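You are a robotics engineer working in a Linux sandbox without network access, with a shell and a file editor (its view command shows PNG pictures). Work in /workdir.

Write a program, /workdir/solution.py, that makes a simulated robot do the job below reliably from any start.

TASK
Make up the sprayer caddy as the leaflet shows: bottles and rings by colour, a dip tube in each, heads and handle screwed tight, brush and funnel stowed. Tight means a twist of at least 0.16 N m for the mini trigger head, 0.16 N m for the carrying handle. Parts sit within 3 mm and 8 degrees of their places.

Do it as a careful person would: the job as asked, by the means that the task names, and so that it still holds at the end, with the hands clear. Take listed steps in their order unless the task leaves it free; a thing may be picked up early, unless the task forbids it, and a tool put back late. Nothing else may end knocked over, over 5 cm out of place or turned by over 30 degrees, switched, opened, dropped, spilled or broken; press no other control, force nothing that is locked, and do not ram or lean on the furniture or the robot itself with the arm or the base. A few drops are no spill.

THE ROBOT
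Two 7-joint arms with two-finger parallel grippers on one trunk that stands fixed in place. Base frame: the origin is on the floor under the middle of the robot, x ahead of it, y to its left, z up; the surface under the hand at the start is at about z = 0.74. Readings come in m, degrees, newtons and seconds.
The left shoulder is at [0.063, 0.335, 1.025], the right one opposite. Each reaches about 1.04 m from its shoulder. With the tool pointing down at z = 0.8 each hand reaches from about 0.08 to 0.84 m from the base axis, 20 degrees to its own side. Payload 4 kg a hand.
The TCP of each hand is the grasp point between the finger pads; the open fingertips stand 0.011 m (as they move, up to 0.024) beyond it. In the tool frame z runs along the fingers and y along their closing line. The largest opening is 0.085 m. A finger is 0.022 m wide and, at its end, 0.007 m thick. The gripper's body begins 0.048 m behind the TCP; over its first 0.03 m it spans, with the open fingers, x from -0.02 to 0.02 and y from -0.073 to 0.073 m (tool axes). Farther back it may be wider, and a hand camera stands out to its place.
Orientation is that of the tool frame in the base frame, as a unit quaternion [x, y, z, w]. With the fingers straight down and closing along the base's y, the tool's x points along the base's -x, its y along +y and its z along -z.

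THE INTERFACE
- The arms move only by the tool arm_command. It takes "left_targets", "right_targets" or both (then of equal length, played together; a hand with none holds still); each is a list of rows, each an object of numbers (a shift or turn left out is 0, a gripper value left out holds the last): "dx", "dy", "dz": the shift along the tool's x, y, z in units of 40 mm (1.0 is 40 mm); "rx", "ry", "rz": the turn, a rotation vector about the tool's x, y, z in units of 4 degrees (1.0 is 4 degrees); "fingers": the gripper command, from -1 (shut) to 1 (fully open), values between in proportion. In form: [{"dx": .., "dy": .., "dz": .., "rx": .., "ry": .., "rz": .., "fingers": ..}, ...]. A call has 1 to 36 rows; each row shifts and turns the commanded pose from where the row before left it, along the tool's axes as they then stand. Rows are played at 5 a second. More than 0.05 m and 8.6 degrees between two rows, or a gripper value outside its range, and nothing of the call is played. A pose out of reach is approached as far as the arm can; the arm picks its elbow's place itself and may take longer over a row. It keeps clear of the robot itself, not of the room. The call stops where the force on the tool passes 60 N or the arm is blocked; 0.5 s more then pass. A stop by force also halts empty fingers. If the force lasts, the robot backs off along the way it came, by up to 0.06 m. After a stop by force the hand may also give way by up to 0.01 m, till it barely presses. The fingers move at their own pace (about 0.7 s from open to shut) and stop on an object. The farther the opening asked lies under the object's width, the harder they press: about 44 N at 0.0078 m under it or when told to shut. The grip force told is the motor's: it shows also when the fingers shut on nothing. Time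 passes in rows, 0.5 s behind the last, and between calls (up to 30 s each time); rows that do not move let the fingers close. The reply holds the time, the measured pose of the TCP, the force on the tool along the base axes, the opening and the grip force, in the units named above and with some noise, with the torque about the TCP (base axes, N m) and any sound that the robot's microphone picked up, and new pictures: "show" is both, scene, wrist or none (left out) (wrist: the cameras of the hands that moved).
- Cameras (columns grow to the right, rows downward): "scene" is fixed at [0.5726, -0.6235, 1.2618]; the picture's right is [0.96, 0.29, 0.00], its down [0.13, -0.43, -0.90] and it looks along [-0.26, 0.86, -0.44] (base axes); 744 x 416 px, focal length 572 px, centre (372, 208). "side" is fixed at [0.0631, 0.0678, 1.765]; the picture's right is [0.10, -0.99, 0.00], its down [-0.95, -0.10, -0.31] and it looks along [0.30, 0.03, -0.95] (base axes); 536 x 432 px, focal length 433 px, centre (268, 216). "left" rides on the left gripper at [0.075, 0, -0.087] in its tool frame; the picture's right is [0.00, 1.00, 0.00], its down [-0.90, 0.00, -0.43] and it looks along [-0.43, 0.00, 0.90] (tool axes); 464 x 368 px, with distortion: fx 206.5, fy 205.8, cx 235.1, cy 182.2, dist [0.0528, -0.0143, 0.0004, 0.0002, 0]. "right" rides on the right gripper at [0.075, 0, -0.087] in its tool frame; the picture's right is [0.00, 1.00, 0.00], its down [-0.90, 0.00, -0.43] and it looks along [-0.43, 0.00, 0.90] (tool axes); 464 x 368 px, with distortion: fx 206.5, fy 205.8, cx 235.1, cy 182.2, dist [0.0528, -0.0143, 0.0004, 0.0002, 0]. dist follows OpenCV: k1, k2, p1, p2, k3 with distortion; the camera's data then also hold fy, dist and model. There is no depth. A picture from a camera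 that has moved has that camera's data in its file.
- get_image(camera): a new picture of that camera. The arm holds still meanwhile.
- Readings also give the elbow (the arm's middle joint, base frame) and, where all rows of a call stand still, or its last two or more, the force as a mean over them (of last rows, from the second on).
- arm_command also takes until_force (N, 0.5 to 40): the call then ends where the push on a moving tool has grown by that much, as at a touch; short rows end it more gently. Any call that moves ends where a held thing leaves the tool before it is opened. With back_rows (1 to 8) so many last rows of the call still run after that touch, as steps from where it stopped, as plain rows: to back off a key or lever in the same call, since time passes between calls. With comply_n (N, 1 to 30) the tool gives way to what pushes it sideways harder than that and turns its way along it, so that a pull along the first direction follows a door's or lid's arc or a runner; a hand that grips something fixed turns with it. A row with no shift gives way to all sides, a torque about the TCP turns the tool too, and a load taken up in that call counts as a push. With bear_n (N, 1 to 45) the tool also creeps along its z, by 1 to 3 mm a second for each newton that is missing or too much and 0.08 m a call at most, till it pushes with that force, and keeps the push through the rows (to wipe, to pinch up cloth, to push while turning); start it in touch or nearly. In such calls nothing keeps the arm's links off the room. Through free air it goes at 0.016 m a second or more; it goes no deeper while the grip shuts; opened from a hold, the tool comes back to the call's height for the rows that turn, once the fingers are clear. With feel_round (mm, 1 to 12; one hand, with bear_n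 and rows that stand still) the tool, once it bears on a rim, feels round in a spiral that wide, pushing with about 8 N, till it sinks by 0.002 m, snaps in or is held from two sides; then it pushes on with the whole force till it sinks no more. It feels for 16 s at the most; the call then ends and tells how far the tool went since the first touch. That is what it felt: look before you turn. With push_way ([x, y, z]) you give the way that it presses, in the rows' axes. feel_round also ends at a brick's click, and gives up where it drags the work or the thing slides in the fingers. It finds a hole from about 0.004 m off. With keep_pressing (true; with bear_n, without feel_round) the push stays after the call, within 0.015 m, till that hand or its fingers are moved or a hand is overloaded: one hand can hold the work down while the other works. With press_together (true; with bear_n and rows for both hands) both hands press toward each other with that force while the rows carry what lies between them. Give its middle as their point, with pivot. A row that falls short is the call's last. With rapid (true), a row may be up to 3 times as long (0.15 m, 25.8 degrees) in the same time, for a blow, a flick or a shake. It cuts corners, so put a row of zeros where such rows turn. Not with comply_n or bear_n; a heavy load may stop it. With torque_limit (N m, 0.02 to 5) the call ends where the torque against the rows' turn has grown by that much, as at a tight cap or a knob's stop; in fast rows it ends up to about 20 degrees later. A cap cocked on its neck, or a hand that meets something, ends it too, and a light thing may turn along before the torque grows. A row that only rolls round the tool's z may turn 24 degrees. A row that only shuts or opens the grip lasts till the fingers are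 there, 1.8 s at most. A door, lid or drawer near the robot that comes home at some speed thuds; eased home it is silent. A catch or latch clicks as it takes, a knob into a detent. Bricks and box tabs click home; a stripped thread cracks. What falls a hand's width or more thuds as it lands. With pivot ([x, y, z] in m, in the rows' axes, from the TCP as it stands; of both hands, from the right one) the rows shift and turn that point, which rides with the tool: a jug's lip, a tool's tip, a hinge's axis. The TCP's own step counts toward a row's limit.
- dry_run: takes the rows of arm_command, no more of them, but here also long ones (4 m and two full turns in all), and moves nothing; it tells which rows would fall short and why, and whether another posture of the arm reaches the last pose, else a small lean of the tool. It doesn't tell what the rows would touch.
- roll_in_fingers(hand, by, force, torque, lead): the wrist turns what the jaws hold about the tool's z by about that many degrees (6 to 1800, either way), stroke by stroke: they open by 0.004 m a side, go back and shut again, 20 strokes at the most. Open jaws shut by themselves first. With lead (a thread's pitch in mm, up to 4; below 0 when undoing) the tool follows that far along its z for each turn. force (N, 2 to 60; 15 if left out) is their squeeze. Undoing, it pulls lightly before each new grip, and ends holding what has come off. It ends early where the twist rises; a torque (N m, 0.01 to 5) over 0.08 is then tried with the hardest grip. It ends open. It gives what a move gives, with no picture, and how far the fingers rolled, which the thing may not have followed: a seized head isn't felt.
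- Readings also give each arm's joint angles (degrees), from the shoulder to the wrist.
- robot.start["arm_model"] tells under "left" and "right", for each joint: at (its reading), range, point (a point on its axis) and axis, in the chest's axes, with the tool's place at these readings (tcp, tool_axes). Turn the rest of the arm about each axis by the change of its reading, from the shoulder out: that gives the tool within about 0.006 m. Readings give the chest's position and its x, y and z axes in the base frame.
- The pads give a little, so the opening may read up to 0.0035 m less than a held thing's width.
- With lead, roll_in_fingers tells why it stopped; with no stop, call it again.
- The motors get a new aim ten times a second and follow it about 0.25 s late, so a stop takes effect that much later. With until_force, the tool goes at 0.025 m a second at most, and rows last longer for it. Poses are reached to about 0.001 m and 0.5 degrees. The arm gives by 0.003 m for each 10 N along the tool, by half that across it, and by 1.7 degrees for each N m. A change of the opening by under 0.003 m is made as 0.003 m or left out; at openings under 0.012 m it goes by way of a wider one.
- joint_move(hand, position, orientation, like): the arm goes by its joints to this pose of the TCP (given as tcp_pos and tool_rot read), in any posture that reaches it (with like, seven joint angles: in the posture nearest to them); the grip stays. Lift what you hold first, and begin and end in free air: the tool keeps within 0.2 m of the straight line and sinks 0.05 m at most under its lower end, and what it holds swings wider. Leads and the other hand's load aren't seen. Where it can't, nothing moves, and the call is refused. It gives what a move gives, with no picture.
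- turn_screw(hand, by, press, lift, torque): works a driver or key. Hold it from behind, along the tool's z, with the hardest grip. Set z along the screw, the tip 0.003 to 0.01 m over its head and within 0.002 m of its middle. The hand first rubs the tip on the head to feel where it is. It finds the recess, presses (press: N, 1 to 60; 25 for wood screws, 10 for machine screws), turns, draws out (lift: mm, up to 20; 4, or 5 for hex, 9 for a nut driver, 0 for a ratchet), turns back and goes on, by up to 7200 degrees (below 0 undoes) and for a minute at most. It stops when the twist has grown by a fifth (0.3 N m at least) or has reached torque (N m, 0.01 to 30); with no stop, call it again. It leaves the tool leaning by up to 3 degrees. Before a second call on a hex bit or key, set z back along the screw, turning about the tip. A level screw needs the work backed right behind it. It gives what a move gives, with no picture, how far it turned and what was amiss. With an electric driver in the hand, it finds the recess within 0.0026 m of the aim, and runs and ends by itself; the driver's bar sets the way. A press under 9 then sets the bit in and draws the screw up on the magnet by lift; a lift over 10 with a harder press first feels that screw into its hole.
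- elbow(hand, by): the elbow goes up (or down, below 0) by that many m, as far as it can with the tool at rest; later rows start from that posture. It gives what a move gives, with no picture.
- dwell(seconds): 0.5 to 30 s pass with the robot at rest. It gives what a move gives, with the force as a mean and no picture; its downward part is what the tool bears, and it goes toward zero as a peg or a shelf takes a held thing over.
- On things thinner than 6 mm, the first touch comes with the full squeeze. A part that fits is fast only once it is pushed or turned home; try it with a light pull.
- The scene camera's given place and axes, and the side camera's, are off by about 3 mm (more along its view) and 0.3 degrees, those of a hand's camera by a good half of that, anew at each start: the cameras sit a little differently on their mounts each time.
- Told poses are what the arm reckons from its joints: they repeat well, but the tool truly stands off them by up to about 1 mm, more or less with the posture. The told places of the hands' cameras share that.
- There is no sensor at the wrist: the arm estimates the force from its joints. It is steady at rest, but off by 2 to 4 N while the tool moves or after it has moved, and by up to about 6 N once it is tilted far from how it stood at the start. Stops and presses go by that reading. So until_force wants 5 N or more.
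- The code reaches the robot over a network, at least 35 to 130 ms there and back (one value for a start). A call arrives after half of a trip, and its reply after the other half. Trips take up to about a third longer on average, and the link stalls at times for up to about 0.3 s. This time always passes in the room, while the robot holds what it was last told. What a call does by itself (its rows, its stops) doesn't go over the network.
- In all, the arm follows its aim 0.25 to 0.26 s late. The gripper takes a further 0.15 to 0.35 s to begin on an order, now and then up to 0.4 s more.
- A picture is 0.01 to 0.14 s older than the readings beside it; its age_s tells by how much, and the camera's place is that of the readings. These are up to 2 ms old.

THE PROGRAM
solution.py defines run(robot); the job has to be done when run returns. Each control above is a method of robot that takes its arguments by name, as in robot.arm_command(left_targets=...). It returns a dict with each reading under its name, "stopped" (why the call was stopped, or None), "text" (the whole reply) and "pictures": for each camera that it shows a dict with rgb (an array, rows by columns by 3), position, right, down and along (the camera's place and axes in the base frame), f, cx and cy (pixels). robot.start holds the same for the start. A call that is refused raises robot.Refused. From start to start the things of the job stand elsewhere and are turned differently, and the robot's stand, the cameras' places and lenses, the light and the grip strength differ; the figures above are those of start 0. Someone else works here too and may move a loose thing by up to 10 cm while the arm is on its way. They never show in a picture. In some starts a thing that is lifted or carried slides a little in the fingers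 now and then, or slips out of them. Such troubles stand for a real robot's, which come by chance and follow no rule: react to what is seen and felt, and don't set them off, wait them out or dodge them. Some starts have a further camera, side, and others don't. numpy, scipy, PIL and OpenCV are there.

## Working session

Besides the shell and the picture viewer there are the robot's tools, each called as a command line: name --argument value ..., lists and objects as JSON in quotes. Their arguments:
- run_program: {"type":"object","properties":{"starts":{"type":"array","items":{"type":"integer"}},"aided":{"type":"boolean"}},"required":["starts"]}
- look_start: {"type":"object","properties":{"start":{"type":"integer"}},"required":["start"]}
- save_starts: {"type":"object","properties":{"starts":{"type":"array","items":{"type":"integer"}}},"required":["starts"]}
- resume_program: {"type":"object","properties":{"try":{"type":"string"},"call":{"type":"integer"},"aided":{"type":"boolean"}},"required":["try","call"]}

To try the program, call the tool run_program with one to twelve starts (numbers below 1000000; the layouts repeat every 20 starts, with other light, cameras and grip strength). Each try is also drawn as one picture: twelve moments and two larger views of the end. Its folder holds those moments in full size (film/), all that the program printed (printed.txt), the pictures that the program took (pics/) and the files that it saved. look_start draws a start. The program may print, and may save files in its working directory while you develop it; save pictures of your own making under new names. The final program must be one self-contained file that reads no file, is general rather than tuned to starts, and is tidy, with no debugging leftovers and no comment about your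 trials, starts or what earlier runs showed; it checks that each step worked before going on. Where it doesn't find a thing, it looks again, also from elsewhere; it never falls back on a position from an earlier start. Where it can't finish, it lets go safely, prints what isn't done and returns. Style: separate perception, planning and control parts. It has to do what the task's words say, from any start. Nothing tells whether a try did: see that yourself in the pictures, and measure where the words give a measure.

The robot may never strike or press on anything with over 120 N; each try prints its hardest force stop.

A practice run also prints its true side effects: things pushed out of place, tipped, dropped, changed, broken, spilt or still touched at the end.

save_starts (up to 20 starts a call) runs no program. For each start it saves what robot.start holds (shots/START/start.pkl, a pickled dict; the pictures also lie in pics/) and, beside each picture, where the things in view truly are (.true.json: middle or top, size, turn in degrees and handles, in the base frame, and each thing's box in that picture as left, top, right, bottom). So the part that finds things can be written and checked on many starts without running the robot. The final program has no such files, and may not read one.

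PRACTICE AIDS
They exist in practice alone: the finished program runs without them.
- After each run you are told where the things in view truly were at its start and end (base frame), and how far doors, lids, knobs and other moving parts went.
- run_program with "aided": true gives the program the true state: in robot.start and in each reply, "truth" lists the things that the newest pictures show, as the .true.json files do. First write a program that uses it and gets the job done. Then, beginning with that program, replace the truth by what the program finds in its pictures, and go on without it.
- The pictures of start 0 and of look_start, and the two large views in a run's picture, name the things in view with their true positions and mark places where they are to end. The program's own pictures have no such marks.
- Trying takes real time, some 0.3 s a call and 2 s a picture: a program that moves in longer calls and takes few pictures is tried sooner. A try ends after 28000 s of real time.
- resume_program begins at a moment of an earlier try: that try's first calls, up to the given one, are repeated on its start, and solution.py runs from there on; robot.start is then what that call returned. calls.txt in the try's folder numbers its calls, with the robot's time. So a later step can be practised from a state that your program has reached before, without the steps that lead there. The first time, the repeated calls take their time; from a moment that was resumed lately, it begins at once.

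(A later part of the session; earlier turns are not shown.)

```bash
cd /workdir; cat src/c1_vision.py src/c2_find.py
```

```text
# ======================================================================================
# Perception: pictures
# ======================================================================================

TABLE = 0.74


def ramp(values, start, end):
    return np.clip((values - start) / (end - start), 0, 1)


def sample(image, pixels):
    """Bilinear values of an image at (..., 2) pixel positions."""
    flat = pixels.reshape(-1, 2).astype(np.float32)
    padded = np.vstack([flat, np.zeros((-len(flat) % 256, 2), np.float32)]).reshape(-1, 256, 2)
    values = cv2.remap(image, padded, None, cv2.INTER_LINEAR, borderMode=cv2.BORDER_REPLICATE)
    return values.reshape(-1, *image.shape[2:])[:len(flat)].reshape(pixels.shape[:-1] + image.shape[2:])


class View:
    """A picture with its camera's pose and the state of both hands when it was taken."""

    # Tones with a hue: middle and half width of the hue in degrees, and the saturation from which they count.
    HUES = dict(red=(2, 10, 0.35), orange=(21, 9, 0.70), wood=(29, 10, 0.33), yellow=(49, 9, 0.40),
                green=(126, 28, 0.20), teal=(178, 20, 0.30), blue=(221, 18, 0.30))

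    def __init__(self, picture, mount_error, hand, tools, openings, table_colour=None):
        self.rgb = picture["rgb"]
        self.size = np.array(self.rgb.shape[1::-1])
        axes = orthonormal(np.array([picture["right"], picture["down"], picture["along"]]).T)
        self.pose = pose(picture["position"], axes) @ mount_error
        self.focal = np.array([picture["f"], picture.get("fy", picture["f"])])
        self.middle = np.array([picture["cx"], picture["cy"]]) - 0.5
        self.distortion = np.array(picture.get("dist", np.zeros(5)), float)
        self.hand, self.tools, self.openings = hand, dict(tools), dict(openings)
        self.table_colour = self._measure_table(table_colour)
        self._tones = {}

    @property
    def eye(self):
        return self.pose[:3, 3]

    def project(self, points):
        """Pixel positions and depths of points given in the base frame."""
        local = (points - self.eye) @ self.pose[:3, :3]
        depth = local[..., 2]
        xy = local[..., :2] / np.maximum(depth, 0.01)[..., None]
        r2 = np.minimum(np.sum(xy * xy, axis=-1, keepdims=True), 2.5)
        k1, k2, p1, p2 = self.distortion[:4]
        xy = xy * (1 + r2 * (k1 + k2 * r2) + 2 * (xy @ [[p2], [p1]])) + r2 * [p2, p1]
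        return xy * self.focal + self.middle, depth

    def covers(self, pixels, depth, border=2):
        return (depth > 0.02) & np.all((pixels > border) & (pixels < self.size - 1 - border), axis=-1)

    def placed(self, thing):
        """The thing's pose in the base frame at the time of the picture."""
        return self.tools[thing.hand] @ thing.pose if thing.hand else thing.pose

    @cached_property
    def grippers(self):
        return [Thing("gripper", hand_shape(round(self.openings[hand], 3), hand != self.hand), np.eye(4), hand=hand)
                for hand in self.tools]

    def hidden(self, points, things, slack=0.35 * MM):
        """Which points lie behind one of the things."""
        hidden = np.zeros(len(points), bool)
        for thing in things:
            back = invert(self.placed(thing))
            eye, local = carry(back, self.eye), carry(back, points)
            rays = local - eye
            share = np.clip(rays @ (thing.shape.centre - eye) / np.sum(rays * rays, axis=1), 0, 1)
            near = np.linalg.norm(eye + share[:, None] * rays - thing.shape.centre, axis=1) < thing.shape.radius
            near &= ~hidden
            if near.any():
                hidden[near] = thing.shape.hides(eye, local[near], slack)
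        return hidden

    def silhouette(self, things, tones=None, grow=2):
        """The pixels that the things cover; with tones, only their solids of these tones."""
        mask = np.zeros(self.rgb.shape[:2], np.uint8)
        for thing in things:
            for solid in thing.shape.faces:
                if tones is None or solid.tone in tones:
                    pixels, depth = self.project(carry(self.placed(thing), solid.corners))
                    if depth.min() > 0.012:
                        cv2.fillConvexPoly(mask, cv2.convexHull(np.round(pixels).astype(np.int32)), 1)
        return cv2.dilate(mask, np.ones((2 * grow + 1,) * 2, np.uint8)) > 0

    @cached_property
    def masked(self):
        return self.silhouette(self.grippers, grow=3)

    def _measure_table(self, before):
        """The colour of the bare table, which is the white balance of this picture."""
        points = box(np.arange(0.3, 0.72, 0.006), np.arange(-0.25, 0.47, 0.006), [TABLE])
        pixels, depth = self.project(points)
        pixels = pixels[self.covers(pixels, depth)].astype(int)
        pixels = pixels[~self.masked[pixels[:, 1], pixels[:, 0]]]
        colours = np.log(self.rgb[pixels[:, 1], pixels[:, 0]] + 4.0)
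        colours = colours[np.ptp(colours, axis=1) < 0.5]
        if len(colours) < 300:
            return before if before is not None else np.median(self.rgb, axis=(0, 1))
        colour = np.median(colours, axis=0) if before is None else np.log(before + 4.0)
        for _ in range(3):
            offsets = colours - colour
            alike = offsets[(np.ptp(offsets, axis=1) < 0.09) & (np.abs(offsets.mean(axis=1)) < 0.45)]
            if len(alike) > 150:
                colour = colour + np.median(alike, axis=0)
        return np.exp(colour) - 4.0

    def _hue_saturation_value(self):
        return cv2.split(cv2.cvtColor((self.rgb / self.table_colour).astype(np.float32), cv2.COLOR_RGB2HSV))

    def _table_level(self, saturation, value):
        """The brightness of the table round each pixel, shadows and all."""
        small = value[2::4, 2::4]
        plain = (saturation[2::4, 2::4] < 0.12) & (small > 0.7) & (small < 1.55) & ~self.masked[2::4, 2::4]
        level = np.full_like(small, 2.0)
        for _ in range(4):
            weight = (plain & (small < 1.18 * level)).astype(np.float32)
            total, count = (cv2.GaussianBlur(layer, (0, 0), 6) for layer in (small * weight, weight))
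            level = (total + 0.02) / (count + 0.02)
        return cv2.resize(level, tuple(self.size))

    def tone(self, name):
        """How well each pixel fits a tone, from 0 to 255."""
        if name not in self._tones:
            hue, saturation, value = self._hue_saturation_value()
            if name in self.HUES:
                middle, width, least = self.HUES[name]
                fit = (ramp(np.abs(wrap(hue - middle)), width + 4, width - 3)
                       * ramp(saturation, least - 0.1, least + 0.08) * ramp(value, 0.12, 0.25))
                if name == "wood":
                    fit *= ramp(saturation, 0.9, 0.78)
                fit = cv2.morphologyEx(fit.astype(np.float32), cv2.MORPH_CLOSE, np.ones((3, 3), np.uint8))
            elif name == "milky":
                fit = (0.55 * self.tone("pale") + 0.45 * self.tone("white")) / 255
            elif name == "pale":
                fit = ramp(value, 0.5, 0.8) * ramp(saturation, 0.35, 0.2)
            elif name == "print":
                paper = cv2.morphologyEx(cv2.blur(value, (3, 3)), cv2.MORPH_CLOSE, np.ones((61, 61), np.uint8))
                fit = ramp(cv2.blur(value, (5, 5)) / np.maximum(paper, 0.8), 0.85, 0.65)
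            elif name == "white":
                fit = ramp(value / self._table_level(saturation, value), 1.03, 1.25) * ramp(saturation, 0.3, 0.18)
            else:
                fit = ramp(value, *((0.55, 0.38) if name == "black" else (0.7, 0.3))) * ramp(saturation * value, 0.2, 0.12)
            self._tones[name] = (255 * fit).astype(np.uint8)
        return self._tones[name]


# ======================================================================================
# Perception: fitting the edges of models to pictures
# ======================================================================================

def visible_edges(view, thing, others, step=2.5):
    """Points along the thing's visible edges: place, pixel, outward normal in the picture, depth and tone."""
    T = view.placed(thing)
    edges, owners, sharp = thing.shape.edges
    to_eye = unit(carry(invert(T), view.eye) - edges[:, 0])
    facing = np.einsum("nkj,nj->nk", edges[:, 2:], to_eye)
    outline = facing[:, 0] * facing[:, 1] < 0
    keep = outline | (sharp & (facing.min(axis=1) > 0.1))
    edges, owners, outline, facing = edges[keep], owners[keep], outline[keep], facing[keep]
    starts, ends = carry(T, edges[:, 0]), carry(T, edges[:, 1])
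    lengths = np.linalg.norm(view.project(ends)[0] - view.project(starts)[0], axis=1).clip(0, 400)
    limits = np.r_[0, np.cumsum(lengths)]
    step = max(step, limits[-1] / 600)
    marks = np.arange(step / 2, limits[-1], step)
    index = np.searchsorted(limits, marks) - 1
    along = (ends - starts)[index]
    points = starts[index] + along * ((marks - limits[index]) / lengths[index])[:, None]
    pixels, depth = view.project(points)
    normals = unit(view.project(points + 0.2 * MM * unit(along))[0] - pixels) @ [[0, 1], [-1, 0]]
    outward = np.sum(edges[:, 2:] * np.abs(facing[:, ::-1, None]), axis=1)[index] @ T[:3, :3].T
    normals *= np.sign(np.sum((view.project(points + 0.2 * MM * unit(outward))[0] - pixels) * normals, axis=1) + 1e-9)[:, None]
    keep = view.covers(pixels, depth, 4)
    keep[keep] = ~view.hidden(points[keep], [thing])
    keep[keep] = ~view.hidden(points[keep], [other for other in others if other is not thing])
    if thing.kind != "fingers":
        keep[keep] = ~view.hidden(points[keep], view.grippers, slack=-1 * MM)
    else:
        local = carry(invert(T), points)
        keep &= (local[:, 2] > thing.shape.low[2] + 0.1 * MM) | (local[:, 0] > thing.shape.high[0] - 0.1 * MM)
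    if not thing.hand:
        keep &= points[:, 2] > TABLE - 3 * MM
    tones = np.array([face.tone for face in thing.shape.faces], object)[owners]
    is_mark = owners >= len(thing.shape.solids)
    tones[~outline & ~is_mark] = None
    return points[keep], pixels[keep], normals[keep], depth[keep], tones[index][keep]


def edge_candidates(view, pixels, normals, tones, reach):
    """Offsets along the normals, in pixels, where the picture has an edge, and how much each one counts."""
    offsets = np.arange(-reach - 1.5, reach + 1.6, 0.5)
    line = pixels[:, None] + offsets[:, None] * normals[:, None]
    beside = (normals @ [[0, 1], [-1, 0]])[:, None]
    image = view.rgb.astype(np.float32)
    profile = sum(sample(image, line + k * beside) for k in (-1, 0, 1)) / 3
    contrast = np.linalg.norm(profile[:, 3:] - profile[:, :-3], axis=2)
    before, peak, after = contrast[:, :-2], contrast[:, 1:-1], contrast[:, 2:]
    places = (offsets[:-3] + 0.75)[1:-1] + 0.25 * np.clip((after - before) / np.maximum(2 * peak - before - after, 1e-6), -1, 1)
    relative = peak / (profile.mean(axis=2)[:, 2:-3] + 40)
    weights = np.where((peak > before) & (peak >= after), ramp(relative, 0.025, 0.16), 0)
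    neighbours = cv2.dilate(peak.astype(np.float32), np.ones((1, 11), np.uint8))
    weights *= ramp(peak / np.maximum(neighbours, 1e-6), 0.15, 0.6)
    best = np.argsort(-weights, axis=1)[:, :5]
    places, weights = np.take_along_axis(places, best, 1), np.take_along_axis(weights, best, 1)
    drop = np.zeros_like(weights)
    for tone in set(tones) - {None}:
        rows = tones == tone
        spots = pixels[rows, None] + places[rows, :, None] * normals[rows, None]
        inside, outside = (sample(view.tone(tone), spots + k * normals[rows, None]) / 255 for k in (-1.7, 1.7))
        drop[rows] = inside - outside
    return places, weights * np.interp(drop, [-0.5, 0, 0.5], [0.15, 0.45, 1.0])


@dataclass(eq=False)
class Unknown:
    """A thing whose pose is sought, with the spread (mm and degrees, along its frame's parent axes) it may have."""
    thing: Thing
    shift: tuple
    tilt: tuple
    pivot: np.ndarray = None
    support: float = 0.0      # share of its visible edges that the pictures bear out
    seen: int = 0             # number of visible edge points
    per_view: dict = field(default_factory=dict)


def nudge(T, change, pivot):
    R = Rotation.from_rotvec(change[3:]).as_matrix()
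    return pose(pivot + R @ (T[:3, 3] - pivot) + change[:3], R @ T[:3, :3])


def fit_edges(unknowns, views, others=(), floating=(), blurs=(3.0, 2.0, 1.3, 0.9, 0.7)):
    """Moves the unknowns' things so that their edges meet the pictures' edges.

    The cameras of the floating views may move a little too, so that these only tell how the things stand to each other.
    """
    floating = list(floating)
    things = [unknown.thing for unknown in unknowns]
    others = things + [other for other in others if other not in things]
    spreads = [np.r_[np.broadcast_to(u.shift, 3) * MM, np.radians(np.broadcast_to(u.tilt, 3))] for u in unknowns]
    spreads += [np.r_[[1.5 * MM] * 3, [np.radians(0.15)] * 3]] * len(floating)
    prior = np.concatenate(spreads) ** -2.0
    moved = np.zeros(len(prior))
    pivots = [u.thing.centre if u.pivot is None else np.array(u.pivot, float) for u in unknowns]
    for blur in blurs:
        blocks = []
        for (k, unknown), view in itertools.product(enumerate(unknowns), views):
            thing = unknown.thing
            points, pixels, normals, depth, tones = visible_edges(view, thing, others)
            if not len(points):
                continue
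            rays = (pixels - view.middle) / view.focal
            pull = np.c_[normals, -np.sum(normals * rays, axis=1)] @ view.pose[:3, :3].T * (view.focal[0] / depth)[:, None]
            parent = view.tools[thing.hand] if thing.hand else np.eye(4)
            J = np.zeros((len(points), len(prior)))
            J[:, 6 * k:6 * k + 3] = pull @ parent[:3, :3]
            J[:, 6 * k + 3:6 * k + 6] = np.cross(points - carry(parent, pivots[k]), pull) @ parent[:3, :3]
            if view in floating and thing.hand != view.hand:
                v = 6 * (len(unknowns) + floating.index(view))
                J[:, v:v + 6] = -np.hstack([pull, np.cross(points - view.eye, pull)])
            blocks.append((unknown, view, J, *edge_candidates(view, pixels, normals, tones, np.ceil(2.5 * blur))))
        if not blocks:
            break
        J, places, weights = (np.vstack([block[i] for block in blocks]) for i in (2, 3, 4))
        change = np.zeros(len(prior))
        for _ in range(6):
            odds = weights * np.exp(-0.5 * ((places - (J @ change)[:, None]) / blur) ** 2)
            total = odds.sum(axis=1)
            target = np.sum(odds * places, axis=1) / np.maximum(total, 1e-9)
            weighted = J.T * total / (total + 0.12) / (0.5 + 0.6 * blur) ** 2
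            change = np.linalg.solve(weighted @ J + np.diag(prior), weighted @ target - prior * moved)
        moved += change
        for k, thing in enumerate(things):
            thing.pose = nudge(thing.pose, change[6 * k:6 * k + 6], pivots[k])
            pivots[k] = pivots[k] + change[6 * k:6 * k + 3]
        for k, view in enumerate(floating, len(things)):
            view.pose = nudge(view.pose, change[6 * k:6 * k + 6], view.eye)
    for unknown in unknowns:
        unknown.per_view = {}
    for unknown, view, J, places, weights in blocks:
        met = ramp(weights, 0.03, 0.3) * np.exp(-0.5 * ((places - (J @ change)[:, None]) / 0.8) ** 2)
        unknown.per_view[view] = (met.max(axis=1).mean(), len(met))
    for unknown in unknowns:
        unknown.seen = sum(count for _, count in unknown.per_view.values())
        unknown.support = sum(share * count for share, count in unknown.per_view.values()) / max(unknown.seen, 1)


# ======================================================================================
# Perception: finding things
# ======================================================================================

def table_profile(views, xs, ys):
    """Each view's log colours on a grid over the table top; NaN where the view does not show it."""
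    points = box(xs, ys, [TABLE])
    grids = []
    for view in views:
        pixels, depth = view.project(points)
        colours = np.log(sample(cv2.GaussianBlur(view.rgb.astype(np.float32), (0, 0), 0.8), pixels) + 12)
        colours[~view.covers(pixels, depth) | (sample(view.masked.astype(np.float32), pixels) > 0)] = np.nan
        grids.append(colours.reshape(len(xs), len(ys), 3))
    return np.array(grids)


def typical(samples):
    """For each row, the median of its valid samples, or 0 where there are too few."""
    return np.array([np.median(row[np.isfinite(row)]) if np.isfinite(row).sum() > 25 else 0.0 for row in samples])


def find_wall(views):
    """The y of the wall on the left, from the dark line at its foot; None if no such line shows."""
    ys = np.arange(0.36, 0.76, 0.002)
    grids = table_profile(views, np.arange(0.3, 0.85, 0.005), ys).mean(axis=3)
    valleys = np.minimum(grids[..., 16:], grids[..., :-16]) - grids[..., 8:-8]
    depths = typical(valleys.reshape(-1, len(ys) - 16).T)
    return ys[np.argmax(depths) + 8] if depths.max() > 0.025 else None


class Evidence:
    """What some views say for or against each tone, leaving out what known things account for."""

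    def __init__(self, views, known):
        self.views, self.known = list(views), list(known)
        self._maps = {}

    def only(self, views):
        part = Evidence(views, self.known)
        part._maps = self._maps
        return part

    def map(self, view, tone):
        """From -1 (not that tone) to 1 for each pixel; 0 where the pixel tells nothing."""
        if (view, tone) not in self._maps:
            values = view.tone(tone).astype(np.float32) / 255
            values = values * 1.6 - 0.6 if tone == "white" else values * 2 - 1
            alike = {"black", "dark"} if tone in ("black", "dark") else None if tone == "print" else {tone}
            backdrops = [thing for thing in self.known if thing.kind == "leaflet"]
            explained = view.silhouette(self.known, alike) | view.silhouette(backdrops)
            if tone == "orange":
                values[view.silhouette(self.known, {"wood"}) & (values < 0.9)] = -0.5
            values[explained] = np.minimum(values[explained], 0)
            values[view.masked] = 0
            self._maps[view, tone] = values
        return self._maps[view, tone]

    def layer(self, tone, height, xs, ys):
        """The views' mean evidence for a tone on a level grid."""
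        points = box(xs, ys, [height])
        total, count = np.zeros(len(points), np.float32), np.zeros(len(points), np.float32)
        for view in self.views:
            pixels, depth = view.project(points)
            values = sample(self.map(view, tone), pixels) * view.covers(pixels, depth)
            total += values
            count += values != 0
        return ((total - 0.5) / (count + 0.5)).reshape(len(xs), len(ys))

    def match(self, thing, poses):
        """For each pose, how well the thing's tones meet the pictures (-1 to 1), and how much of it was seen."""
        skin = thing.shape.skin
        total, seen = np.zeros((2, len(skin), len(poses)))
        for view in self.views:
            placed = view.tools[thing.hand] @ poses if thing.hand else poses
            R, t = placed[:, :3, :3], placed[:, :3, 3]
            sight = np.argmax((np.einsum("nji,nj->ni", R, view.eye - t) - thing.shape.centre) @ Shape.SIGHTS.T, axis=1)
            for k, (tone, (points, areas)) in enumerate(skin.items()):
                world = points @ R.transpose(0, 2, 1) + t[:, None]
                pixels, depth = view.project(world)
                share = areas[sight] * view.covers(pixels, depth)
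                if not share.any():
                    continue
                if len(poses) == 1:
                    share[0] *= ~view.hidden(world[0], self.known)
                values = sample(self.map(view, tone), pixels)
                total[k] += np.sum(share * np.where(share > 0, values, np.maximum(values, 0)), axis=1)
                seen[k] += np.sum(np.maximum(share, 0) * np.where(values == 0, 0.3, 1), axis=1)
        return all_of(total / (seen + 0.2)) - 0.1 / (seen.mean(axis=0) + 0.2), seen.mean(axis=0)


def all_of(scores):
    """Joins the scores of several tones so that none of them may be missing."""
    return 0.6 * np.mean(scores, axis=0) + 0.4 * np.min(scores, axis=0)


def resting_poses(kind, shape, floor):
    """Poses in which the shape rests on a floor, with its centre over the origin."""
    poses = []
    for up in KINDS[kind].ups:
        turns = KINDS[kind].turns
        period = 360 if abs(up[2]) < 0.999 else 360 / turns if turns else 1
        step = np.clip(np.degrees(0.008 / shape.radius) * (1.7 if kind == "head" else 1), 3, 30)
        for yaw in np.arange(0, period, step):
            R = turn(Z, yaw) @ swing(up, Z)
            poses.append(pose([*-(R @ shape.centre)[:2], floor - (shape.corners @ R[2]).min()], R))
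    return np.array(poses)


def propose(evidence, thing, poses, area, count):
    """Slides each pose over the area and returns the placings that the evidence favours most."""
    cell = np.clip(thing.shape.radius / 20, 4 * MM, 10 * MM)
    rim = int(1.1 * thing.shape.radius / cell) + 3
    xs, ys = (np.arange(low - rim * cell, high + rim * cell, cell) for low, high in area.T)
    rows, columns = len(xs) - 2 * rim, len(ys) - 2 * rim
    layers, found = {}, []
    for T in poses:
        from_above = Shape.SIGHTS @ T[2, :3] > 0.75
        votes = np.zeros((len(thing.shape.skin), rows, columns), np.float32)
        for k, (tone, (points, areas)) in enumerate(thing.shape.skin.items()):
            weights = areas[from_above].mean(axis=0)
            count_here = 10 + 50 // len(votes)
            marks = (np.arange(count_here) + 0.5) * np.abs(weights).sum() / count_here
            chosen = np.searchsorted(np.cumsum(np.abs(weights)), marks)
            for point, inside in zip(carry(T, points[chosen]), weights[chosen] > 0):
                level = round(max(point[2], TABLE) / (2 * cell))
                if (tone, level) not in layers:
                    layer = evidence.layer(tone, level * 2 * cell, xs, ys)
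                    layers[tone, level] = {True: layer, False: -np.maximum(layer, 0)}
                i, j = np.round(point[:2] / cell).astype(int) + rim
                votes[k] += layers[tone, level][inside][i:i + rows, j:j + columns]
            votes[k] /= max(1, np.sum(weights[chosen] > 0))
        votes = all_of(votes)
        peaks = np.argwhere((votes == cv2.dilate(votes, np.ones((7, 7), np.uint8))) & (votes > -0.9))
        for i, j in peaks[np.argsort(-votes[tuple(peaks.T)])[:8]]:
            found.append((votes[i, j], shifted(T, [xs[i + rim], ys[j + rim], 0])))
    found.sort(key=lambda entry: -entry[0])
    return np.array([T for _, T in found[:count]]).reshape(-1, 4, 4)


def difference(thing, A, B):
    """How far the thing's surface moves, at most, between two poses; turns that cannot be seen do not count."""
    turns, shape = KINDS[thing.kind].turns, thing.shape
    if not turns:
        ends = np.array([[0, 0, shape.low[2]], [0, 0, shape.high[2]]])
        return np.linalg.norm(carry(A, ends) - carry(B, ends), axis=1).max()
    corners = box(*np.c_[shape.low, shape.high])
    return min(np.linalg.norm(carry(A, corners) - carry(B @ pose(rotation=turn(Z, 360 * k / turns)), corners), axis=1).max()
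               for k in range(turns))


def distinct(thing, poses, apart, count):
    """The first poses that differ from all those before them."""
    kept = []
    for T in poses:
        if all(difference(thing, T, other) > apart for other in kept):
            kept.append(T)
            if len(kept) == count:
                break
    return np.array(kept).reshape(-1, 4, 4)


def jitter(thing, poses, shift, tilt, random):
    """The poses, each moved at random and turned about the thing's centre."""
    spins = Rotation.from_rotvec(np.radians(tilt) * random.normal(size=(len(poses), 3))).as_matrix()
    centres = poses[:, :3, :3] @ thing.shape.centre + poses[:, :3, 3]
    moved = poses.copy()
    moved[:, :3, :3] = spins @ poses[:, :3, :3]
    moved[:, :3, 3] = centres - moved[:, :3, :3] @ thing.shape.centre + np.multiply(shift, MM) * random.normal(size=centres.shape)
    return moved


def climb(evidence, thing, poses, shift, tilt, rounds=6, tries=14):
    """Improves each pose's match by ever smaller random steps; the best come first."""
    random = np.random.default_rng(1)
    for scale in np.geomspace(1, 0.25, rounds):
        trials = jitter(thing, np.repeat(poses, tries, axis=0), scale * np.array(shift), scale * np.array(tilt), random)
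        trials[::tries] = poses
        scores = evidence.match(thing, trials)[0]
        if not thing.hand:
            lowest = (trials[:, 2, :3] @ thing.shape.corners.T).min(axis=1) + trials[:, 2, 3]
            scores -= 40 * np.maximum(TABLE - 1 * MM - lowest, 0)
        scores = scores.reshape(-1, tries)
        poses = trials.reshape(-1, tries, 4, 4)[np.arange(len(poses)), scores.argmax(axis=1)]
    return poses[np.argsort(-scores.max(axis=1))]


@dataclass
class Sighting:
    thing: Thing
    match: float        # of its tones
    support: float      # of its edges
    seen: float         # how much of it was in sight, summed over the views

    @property
    def quality(self):
        return 0.4 * self.match + 0.6 * self.support


def examine(evidence, thing, shift, tilt, blurs=(3.0, 2.0, 1.3, 0.9, 0.7)):
    """Fits the thing's edges from where it is thought to be, and judges the result."""
    unknown = Unknown(thing, shift, tilt)
    fit_edges([unknown], evidence.views, evidence.known, blurs=blurs)
    match, seen = evidence.match(thing, thing.pose[None])
    return Sighting(thing, match[0], unknown.support * min(1, unknown.seen / 30), seen[0])


def freedom(thing):
    """How far (mm) and about which axes (degrees) a resting thing may differ from a rough pose."""
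    spread = min(12, np.degrees(0.005 / thing.shape.radius))
    if thing.pose[2, 2] > 0.995 and thing.kind != "head":
        return (3, 3, 0.7), (0.01, 0.01, spread)
    return (3, 3, 3), (spread if thing.kind in ("head", "funnel") else spread / 2,) * 3


def polish(evidence, sighting, shift, tilt, tries=3):
    """Starts the fit anew from nearby poses, in case it stuck short of the best one."""
    random = np.random.default_rng(2)
    rolls = (0, 18, -18) if sighting.thing.kind == "head" else (0,)
    for k in range(len(rolls) + tries):
        thing = sighting.thing
        if k < len(rolls):
            T = thing.pose @ pose(rotation=turn(Z, rolls[k]))
        else:
            T = jitter(thing, thing.pose[None], shift, tilt, random)[0]
        sighting = max(sighting, examine(evidence, thing.at(T, thing.hand), shift, tilt), key=lambda option: option.quality)
    return sighting


def search(views, known, kind, colour=None, area=None, floors=(TABLE,), guesses=(), count=1):
    """The best sighting of a kind of thing that rests in the area or at one of the guessed poses."""
    thing = make(kind, np.eye(4), colour)
    evidence = Evidence(views, known)

    def around(T):
        return evidence.only(view for view in views if view.covers(*view.project(carry(T, thing.shape.centre)), border=-60))

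    poses = np.vstack([resting_poses(kind, thing.shape, floor) for floor in floors])
    if kind == "leaflet":
        poses = poses[poses[:, 0, 0] > 0.85]
    poses = propose(evidence, thing, poses, area, 600 * count)
    many = dict(head=6, funnel=2).get(kind, 1)
    poses = poses[np.argsort(-evidence.match(thing, poses)[0])]
    poses = distinct(thing, poses[:200 * count], max(15 * MM, 0.2 * thing.shape.radius), 5 * many * count)
    poses = [climb(around(T), thing, T[None], *freedom(thing.at(T)))[0] for T in poses]
    poses.sort(key=lambda T: -around(T).match(thing, np.array([T, T]))[0][0])
    sightings = [examine(around(T), thing.at(T), *freedom(thing.at(T))) for T in poses[:(2 + many) * count] + list(guesses)]
    best = max(sightings, key=lambda sighting: sighting.quality, default=Sighting(thing, -1.0, 0.0, 0.0))
    if best.seen:
        best = polish(around(best.thing.pose), best, *freedom(best.thing), tries=4 * (many > 1) * (1 + (best.support < 0.62)))
    return best
```

```bash
cd /workdir; cat dev/dv.py dev/worlds.py dev/t8.py dev/xlib.py dev/mk.py
```

```text
"""development helpers for perception"""
import os; os.environ["OMP_NUM_THREADS"]=os.environ["OPENBLAS_NUM_THREADS"]="1"
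import sys,pickle,glob,time,os
sys.path.insert(0,'/workdir/dev')
for f in [f[9:] for f in sorted(glob.glob('/workdir/src/*.py'))]: exec(compile(open('/workdir/'+f).read(),'/workdir/'+f,'exec'))
from mont import montage
np.set_printoptions(precision=3,suppress=True,linewidth=170)
def load(r):
    if isinstance(r,int): r=f"01{6+r//10}_start{r}/"[:-1]; return pickle.load(open(f"/workdir/runs/{r}/log.pkl","rb"))
    return pickle.load(open(sorted(glob.glob(f"/workdir/runs/{r}*/log.pkl"))[0],"rb"))
def mkview(p,mount=None):
    st=p['state']; tools={h:pose(st[h+'_tcp_pos'],Rotation.from_quat(st[h+'_tool_rot']).as_matrix()) for h in('left','right')}
    return View(p,np.eye(4) if mount is None else mount,p['cam'] if p['cam'] in tools else None,tools,{h:st[h+'_opening'] for h in tools})
def overlay(view,things,others=(),sc=3,around=None,half=None,size=None):
    im=cv2.resize(view.rgb,None,fx=sc,fy=sc,interpolation=cv2.INTER_CUBIC); allp=[]
    for t in things:
        _,px,_,_,_=visible_edges(view,t,list(things)+list(others),step=1.5); allp.append(px)
        for u in px: cv2.circle(im,tuple(np.round(((u+.5)*sc-.5)*16).astype(int)),10,(255,0,255),-1,cv2.LINE_AA,4)
    if around is not None:
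        c,d=view.project(np.array(around)); r=half*view.focal[0]/d*sc; c=(c+.5)*sc-.5; k=size/(2*r)
        im=cv2.warpAffine(im,np.array([[k,0,size/2-k*c[0]],[0,k,size/2-k*c[1]]]),(size,size),flags=cv2.INTER_AREA if k<1 else cv2.INTER_LINEAR)
    return im
def closeup(view,thing,others=(),size=300,pad=1.15):
    c=carry(view.placed(thing),thing.shape.centre); half=thing.shape.radius*pad
    d=view.project(c)[1]; sc=max(1,min(8,int(np.ceil(size/(2*half*view.focal[0]/max(d,.02))))))
    return overlay(view,[thing],others,sc,c,half,size)
def truths(L):
    T={}
    for p in L:
        t=p['start'].get('truth') if p['tag']=='start' else p.get('truth')
        t=(t['things'] if isinstance(t,dict) else t) or []
        for k in t: T[(k['name'],tuple(k['centre']))]=k
    return list(T.values())
def calib(views):
    h=views[0].hand
    th=Thing('fingers',pads_shape(views[0].openings[h]),np.eye(4),hand=h)
    u=Unknown(th,2.0,0.02,pivot=[0.075,0,-0.087]); fit_edges([u],views,blurs=(4,3,2,1.3,.9,.7))
    C=invert(views[0].tools[h])@views[0].pose
    return invert(C)@invert(th.pose)@C,u
def true_things(L):
    out=[]
    for k in truths(L):
        n=k['name']; c=n.split()[0]
        if k['tilt']>3: continue
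        T=pose([*k['centre'][:2],k['foot_top_z'][0]],turn(Z,k['yaw']))
        if 'caddy' in n: out.append(Thing('caddy',SH('caddy'),T))
        elif 'bottle' in n: out.append(Thing('bottle',SH('bottle',c),T,c))
        elif 'ring' in n: out.append(Thing('ring',SH('ring',c),T,c))
        elif 'tube' in n: out.append(Thing('tube',SH('tube'),T))
        elif 'brush' in n: out.append(Thing('brush',SH('brush'),T))
        elif 'funnel' in n: out.append(Thing('funnel',SH('funnel'),T))
    return out
@lru_cache(maxsize=None)
def SH(k,*a): return shape_of(k,*a)
def st(L,c):
    S=L[0]['start']
    if c not in S['pictures']: return None
    p=dict(S['pictures'][c]); p['cam']=c; p['state']=S; return mkview(p)
def survey_views(s,idx=(1,2,3,4,5,6,12,13),fixed=True):
    L=load(s); M={'left':calib([mkview(L[i]) for i in (3,5)])[0],'right':calib([mkview(L[i]) for i in (4,12)])[0]}
    V=[mkview(L[i],M[L[i]['cam']]) for i in idx]
    return L,V,[v for v in (st(L,'scene'),st(L,'side')) if v],M
from dv import *
ims=[]
for s in eval(sys.argv[1]):
    L,V,F,M=survey_views(s,(1,2,3,4,5,6,12,13,16,17,18,19)); known=[]; C=V[8:]; V=V[:8]; yw=find_wall(V); A=np.array([[.21,-.32],[.92,yw]])
    for kind,col in [('caddy',None),('leaflet',None),('rack',None),('board',None)]+[('bottle',c) for c in POCKETS]+[('ring',c) for c in POCKETS]+[('handle',None)]:
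        known.append(search(V+(F if kind in('leaflet','bottle') else []),known,kind,col,np.array([[.65,-.15],[1.0,.45]]) if kind=='leaflet' else A,count=1+(kind in('leaflet','rack','board'))).thing)
    rack=known[2]; R=[v for v in V if v.hand=='right']
    for kind in ('tube','brush'):
        for p in RACK_PLACES[kind]: known.append(make(kind,rack.pose@pose(np.array(p)*MM)))
    r=search(R+C,known,'funnel',None,A,guesses=[rack.pose@pose([0,0,.008])]); known.append(r.thing); line=f'{s} rack {heading(rack.pose[:3,0]):.0f} board {known[3].pose[:2,3]} funnel {r.support:.2f} {r.thing.pose[2,2]:.2f}'
    for k in range(4):
        r=search(R+C[:3],known,'head',None,np.array([[.25,-.2],[.78,.15]]),floors=(TABLE+0.004,)); known.append(r.thing); line+=f' {r.support:.2f}'
    print(line,flush=True)
    pickle.dump((yw,[(t.kind,t.pose,t.colour) for t in known]),open(f'/workdir/dev/world{s}.pkl','wb'))
    ims+=[closeup(min(C,key=lambda v:np.linalg.norm(v.project(h.centre)[0]-[232,130])),h,known,220,1.3) for h in known[-5:]]
montage(ims,5,f'/workdir/v/{sys.argv[2]}.png',1)
from dv import *
def world(s):
    yw,T=pickle.load(open(f'/workdir/dev/world{s}.pkl','rb')); things=[make(k,p,c) for k,p,c in T]; S=load(s)[0]['start']
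    rack=things[2]
    things.append(Thing('fixture',Shape([Solid(box((60,450),(-300,-70),(0,125))),Solid(box((330,600),(-500,-170),(0,300)))]),rack.pose))
    return yw,things,{h:Arm(S['arm_model'][h],S) for h in HANDS}
DBG={}
def desc(st):
    T=st.place@st.grasp.tool; return f"{angle_between(T[:3,2],-Z):.0f}°w{st.grasp.width/MM:.0f}"
def sim(s,routes=True):
    yw,things,arms=world(s); caddy=things[0]; out=[]
    P={h:Posture(arms[h].solve(PARKED[h])[0][0],PARKED[h],WIDEST) for h in HANDS}; nj=[0,0]
    def go(h,goal,what,skip=None):
        if routes:
            sp=Space(arms[h],[t for t in things if not t.hand and t is not skip],yw,arms[OTHER[h]],P[OTHER[h]]); r=Router(sp,P[h],goal).find()
            if r is None: out.append(f'NOROUTE({what})'); sp.things=[t.at(t.pose) for t in sp.things]; DBG.setdefault('r',[]).append((sp,Posture(P[h].joints,P[h].tool,P[h].opening,P[h].load and P[h].load.at(P[h].load.pose,h)),goal))
            else: nj[any(l.joints is not None for l in r)]+=1
        setp(h,goal)
    def setp(h,goal): P[h].tool=goal; P[h].joints=arms[h].solve(goal)[0][0]
    def park(h):
        if gap(P[h].tool,PARKED[h])>.001: go(h,PARKED[h],'park')
    slots=[Slot(k,c) for k in('bottle','ring','tube','head') for c in POCKETS]+[Slot(k) for k in('handle','funnel','brush')]; used=set(); bottles={}
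    for kind in FITS:
      todo=[x for x in slots if x.kind==kind]; t0=time.time(); out.append(f'| {kind}')
      while todo:
        opts=[]
        for slot in todo if kind in('bottle','ring') else todo[:1]:
          seat=(bottles[slot.pocket].pose@pose([0,0,slot.fit.height]) if kind in('ring','tube','head') else caddy.pose@pose([*slot.spot,slot.fit.height]))
          ends=None
          for part in [t for t in things if t.kind==kind and t.colour==slot.colour and t not in used]:
            pl=Planner(arms,things,yw,{h:P[h].joints for h in HANDS},part); c,a,b=pl.plan(slot,seat); N=list(itertools.product(HANDS,pl.grasps))
            opts.append((c,*((len(pl.picks(N)),len(pl.fittings(slot,seat,N))) if a is None else (0,0)),slot,seat,part,a,b)); DBG[kind]=pl,slot,seat
            if c<0.8: break
          if opts[-1][0]<0.8: break
        c,ns,ne,slot,seat,part,a,b=min(opts,key=lambda o:o[0]); todo.remove(slot); used.add(part)
        if a is None: out.append(f'NOPLAN({ns},{ne})')
        else:
            h=a.hand; park(OTHER[h]); P[h].opening=a.opening; go(h,advanced(a.tool,-BACK_OFF),'pick'); setp(h,shifted(a.tool,a.rise*Z+a.way)); P[h].opening=a.grasp.width
            part.hand=h; part.pose=invert(a.grasp.tool); P[h].load=part; g=a.grasp; txt=f'{c:.1f}{h[0]}{desc(a)}'
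            for _ in range(4):
                pl=Planner(arms,things,yw,{h:P[h].joints for h in HANDS},part)
                c,_,b=pl.plan(slot,seat,g)
                if not isinstance(b,Meeting): break
                go(h,b.place@g.tool,'give'); P[b.taker].opening=b.grasp.width+.014; go(b.taker,advanced(b.place@b.grasp.tool,-BACK_OFF),'take'); setp(b.taker,b.place@b.grasp.tool)
                P[h].load=None; P[h].opening=g.width+.014; setp(h,advanced(P[h].tool,-BACK_OFF-.02)); g=b.grasp; part.hand=b.taker; part.pose=invert(g.tool); P[b.taker].load=part; P[b.taker].opening=g.width; park(h); h=b.taker; txt+=f'>{h[0]}'
            if b is None: txt+='LOST'
            else:
                go(h,shifted(b.tool,b.rise*Z+b.way),'place'); setp(h,advanced(b.tool,-BACK_OFF)); P[h].opening=b.opening; seat=b.place; txt+='' if b.way[2]>.015 else 's'
                if kind in('funnel','brush'): txt+='='+desc(b)
            P[h].load=None; out.append(txt)
        part.hand=None; part.pose=shifted(seat,-slot.fit.thread*Z)
        if kind=='bottle': bottles[slot.pocket]=part
        if kind=='head': part.pose=pose(part.pose[:3,3],caddy.pose[:3,:3]@turn(Z,180*(slot.spot[0]<0)))
        if kind=='handle': part.pose=pose(part.pose[:3,3],caddy.pose[:3,:3])
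      out.append(f't{time.time()-t0:.0f}')
    print(s,' '.join(out),nj,flush=True)
if __name__=='__main__':
    for s in eval(sys.argv[1]): sim(s)
import pickle, time, os
np.set_printoptions(precision=4,suppress=True,linewidth=160)
CAM=pose([0.075,0,-0.087],orthonormal(np.array([[0,1,0],[-0.903,0,-0.4297],[-0.4297,0,0.903]]).T))
def tip(w): return 0.011+np.sqrt(0.0575**2-(0.037-(0.0854-w)/2)**2)-0.044
def down(yaw): return turn(Z,yaw)@DOWN
OTHER={'left':'right','right':'left'}
class Ex:
    def __init__(s,robot):
        s.r=robot; s.last=robot.start; s.log=[]
        st=robot.start
        if 'arm_model' not in st: st=pickle.load(open('/workdir/shots/0/start.pkl','rb'))
        s.arm={h:Arm(st['arm_model'][h],st) for h in OTHER}
        if 'left_tcp_pos' not in s.last: s.last=robot.dwell(seconds=0.5)
        s.aim={h:s.T(h) for h in OTHER}
    def T(s,h): return pose(s.last[h+'_tcp_pos'],Rotation.from_quat(s.last[h+'_tool_rot']).as_matrix())
    def q(s,h): return np.array(s.last[h+'_joint angles'])
    def rows(s,A,B,step=0.04,deg=8.):
        rv=rotation_vector(A[:3,:3].T@B[:3,:3]); d=B[:3,3]-A[:3,3]
        n=int(max(1,np.ceil(np.linalg.norm(d)/step),np.ceil(np.degrees(np.linalg.norm(rv))/deg)))
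        out=[];R=A[:3,:3]
        for i in range(n):
            t=R.T@d/n/0.04; w=np.degrees(rv)/n/4
            out.append(dict(dx=float(t[0]),dy=float(t[1]),dz=float(t[2]),rx=float(w[0]),ry=float(w[1]),rz=float(w[2])))
            R=R@Rotation.from_rotvec(rv/n).as_matrix()
        return out
    def cmd(s,h,rows,**k):
        for i in range(0,len(rows),36):
            s.last=s.r.arm_command(**{h+'_targets':rows[i:i+36]},**k)
            if s.last['stopped']: print('STOP',s.last['stopped']); break
        s.extra()
        return s.last
    def extra(s):
        for l in s.last['text'].split('\n'):
            if not any(l.startswith(p) for p in('left_','right_','chest','time_s')) and 'joints allow' not in l and 'stops so far' not in l and 'hardest press of' not in l and not l.startswith('stopped in'): print('   |',l[:400])
    def rep(s,h,B=None):
        T=s.T(h); B=T if B is None else B
        print(h,'t',s.last['time_s'],T[:3,3],'err',((T[:3,3]-B[:3,3])*1000).round(1),turn_between(T,B).round(2),'F',s.last[h+'_force'],'M',s.last[h+'_torque'],'w',s.last[h+'_opening'],s.last[h+'_grasp_force'])
    def move(s,h,B,step=0.04,deg=8.,still=2,**k):
        s.cmd(h,s.rows(s.aim[h],B,step,deg)+[{'dx':0.}]*still,**k); s.rep(h,B); s.aim[h]=s.T(h) if s.last['stopped'] or gap(s.T(h),B)>0.004 else B
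        return s.last
    def go(s,h,B):
        q,m=s.arm[h].solve(B)
        if m[0]<-8: print('unreachable',h,q,m); return False
        A=s.aim[h]; q0=s.q(h)
        for long in (0,1,2):
            if long==0: path=[blend(A,B,k/12) for k in range(1,13)]
            else:
                roll=q[0][6]-q0[6]; roll*=1 if h=='left' else -1
                B0=B@pose(rotation=turn(Z,-roll))
                path=[blend(A,B0,k/24)@pose(rotation=turn(Z,roll*k/24)) for k in range(1,25)]
                if long==2:
                    F=s.arm[h].forward(q0+(q[0]-q0)*np.linspace(0,1,25)[1:,None])[0]; path=list(F[:-1])+[B]
            f=s.arm[h].follow(q0,path)
            if f is not None and s.arm[h].margin(f[3:]).min()>-6 and abs(f[-1]-q[0]).max()<60:
                if long==0: s.move(h,B); return True
                rows=[]
                for P in path: rows+=s.rows(A,P); A=P
                s.cmd(h,rows+[{'dx':0.}]*2); s.rep(h,B); s.aim[h]=s.T(h) if s.last['stopped'] or gap(s.T(h),B)>0.004 else B; return True
        try:
            s.last=s.r.joint_move(hand=h,position=B[:3,3].tolist(),orientation=Rotation.from_matrix(B[:3,:3]).as_quat().tolist(),like=q[0].tolist())
        except s.r.Refused as e:
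            print('refused',e); return False
        print('jm',q[0].round(),s.q(h)); s.rep(h,B); s.aim[h]=B; return True
    def grip(s,h,w):
        s.cmd(h,[dict(fingers=float(np.clip(w/0.085*2-1,-1,1)))])
        print('grip',h,w,s.last[h+'_opening'],s.last[h+'_grasp_force'],s.last['time_s'])
        return s.last[h+'_opening']
    def pic(s,c,tag=''):
        r=s.r.get_image(camera=c)
        p=dict(r['pictures'][c]); p['tag']=tag; p['cam']=c; p['truth']=r.get('truth'); p['state']={k:v for k,v in s.last.items() if k not in('pictures','truth')}
        s.log.append(p); print('pic',len(s.log)-1,c,tag)
        return r
    def save(s,n='log.pkl'): pickle.dump(s.log,open(n,'wb'))
    def truth(s,name,near=None,cam='scene'):
        r=s.r.get_image(camera=cam); t=r['truth']; t=t['things'] if isinstance(t,dict) else t
        c=[k for k in t if name in k['name']]
        if near is not None: c.sort(key=lambda k:np.linalg.norm(np.array(k['centre'])[:len(near)]-near))
        s.things=t
        if c: print('truth',c[0]['name'],c[0]['centre'],c[0]['yaw'],c[0]['tilt'],c[0]['foot_top_z'])
        else: print('truth: no',name)
        return c[0] if c else None
    def look(x,h,target,dist,az,el,tag,roll=0):
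        d=turn(Z,az)@np.array([np.cos(np.radians(el)),0,-np.sin(np.radians(el))])
        right=turn(Z,az)@-Y; dn=np.cross(d,right)
        C=pose(np.array(target)-dist*d,np.array([right,dn,d]).T@turn(Z,roll)@turn(X,-10))
        if x.go(h,C@invert(CAM)): x.pic(h,tag)
def run(robot):
    x=Ex(robot)
    try: main(x,robot)
    finally: x.save()
def view(x,h,target,dist,azs,els,zmin=0.87,rolls=range(-90,91,30)):
    G=[]
    for az in azs:
      for el in els:
        d=turn(Z,az)@np.array([np.cos(np.radians(el)),0,-np.sin(np.radians(el))])
        right=turn(Z,az)@-Y; dn=np.cross(d,right)
        for roll in rolls:
          for pitch in (-5,-15,-25):
            C=pose(np.array(target)-dist*d,np.array([right,dn,d]).T@turn(Z,roll)@turn(X,pitch)); G.append((C@invert(CAM),el,roll,pitch))
    Ts=np.array([g[0] for g in G]); q,m=x.arm[h].solve(Ts)
    pts=np.array([[0,0.06,0.012],[0,-0.06,0.012],[0,0.075,-0.04],[0,-0.075,-0.04],[-0.06,0,-0.12],[0.1,0,-0.11],[0.09,0.046,-0.18],[0.09,-0.046,-0.18],[-0.05,0,-0.3]])
    W=np.einsum('nij,kj->nki',Ts[:,:3,:3],pts)+Ts[:,None,:3,3]
    low=W[...,2].min(1); near=np.linalg.norm(W[...,:2]-np.array(target)[:2],axis=2).min(1)
    sc=np.minimum(m,15)-0.5*np.array([g[1] for g in G])-0.03*np.abs([g[2] for g in G])-1000*(low<zmin)-1000*(m<3)-1000*(near<0.085)
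    i=np.argmax(sc); print('view',G[i][1:],m[i],low[i],near[i],q[i].round())
    return x.go(h,Ts[i]) if sc[i]>-500 else False
import sys,glob
parts=[open(f).read().strip('\n') for f in sorted(glob.glob('/workdir/src/*.py'))]+[open('/workdir/dev/'+f).read() for f in sys.argv[1:]]
open('/workdir/solution.py','w').write('\n\n\n'.join(parts)+'\n')
```

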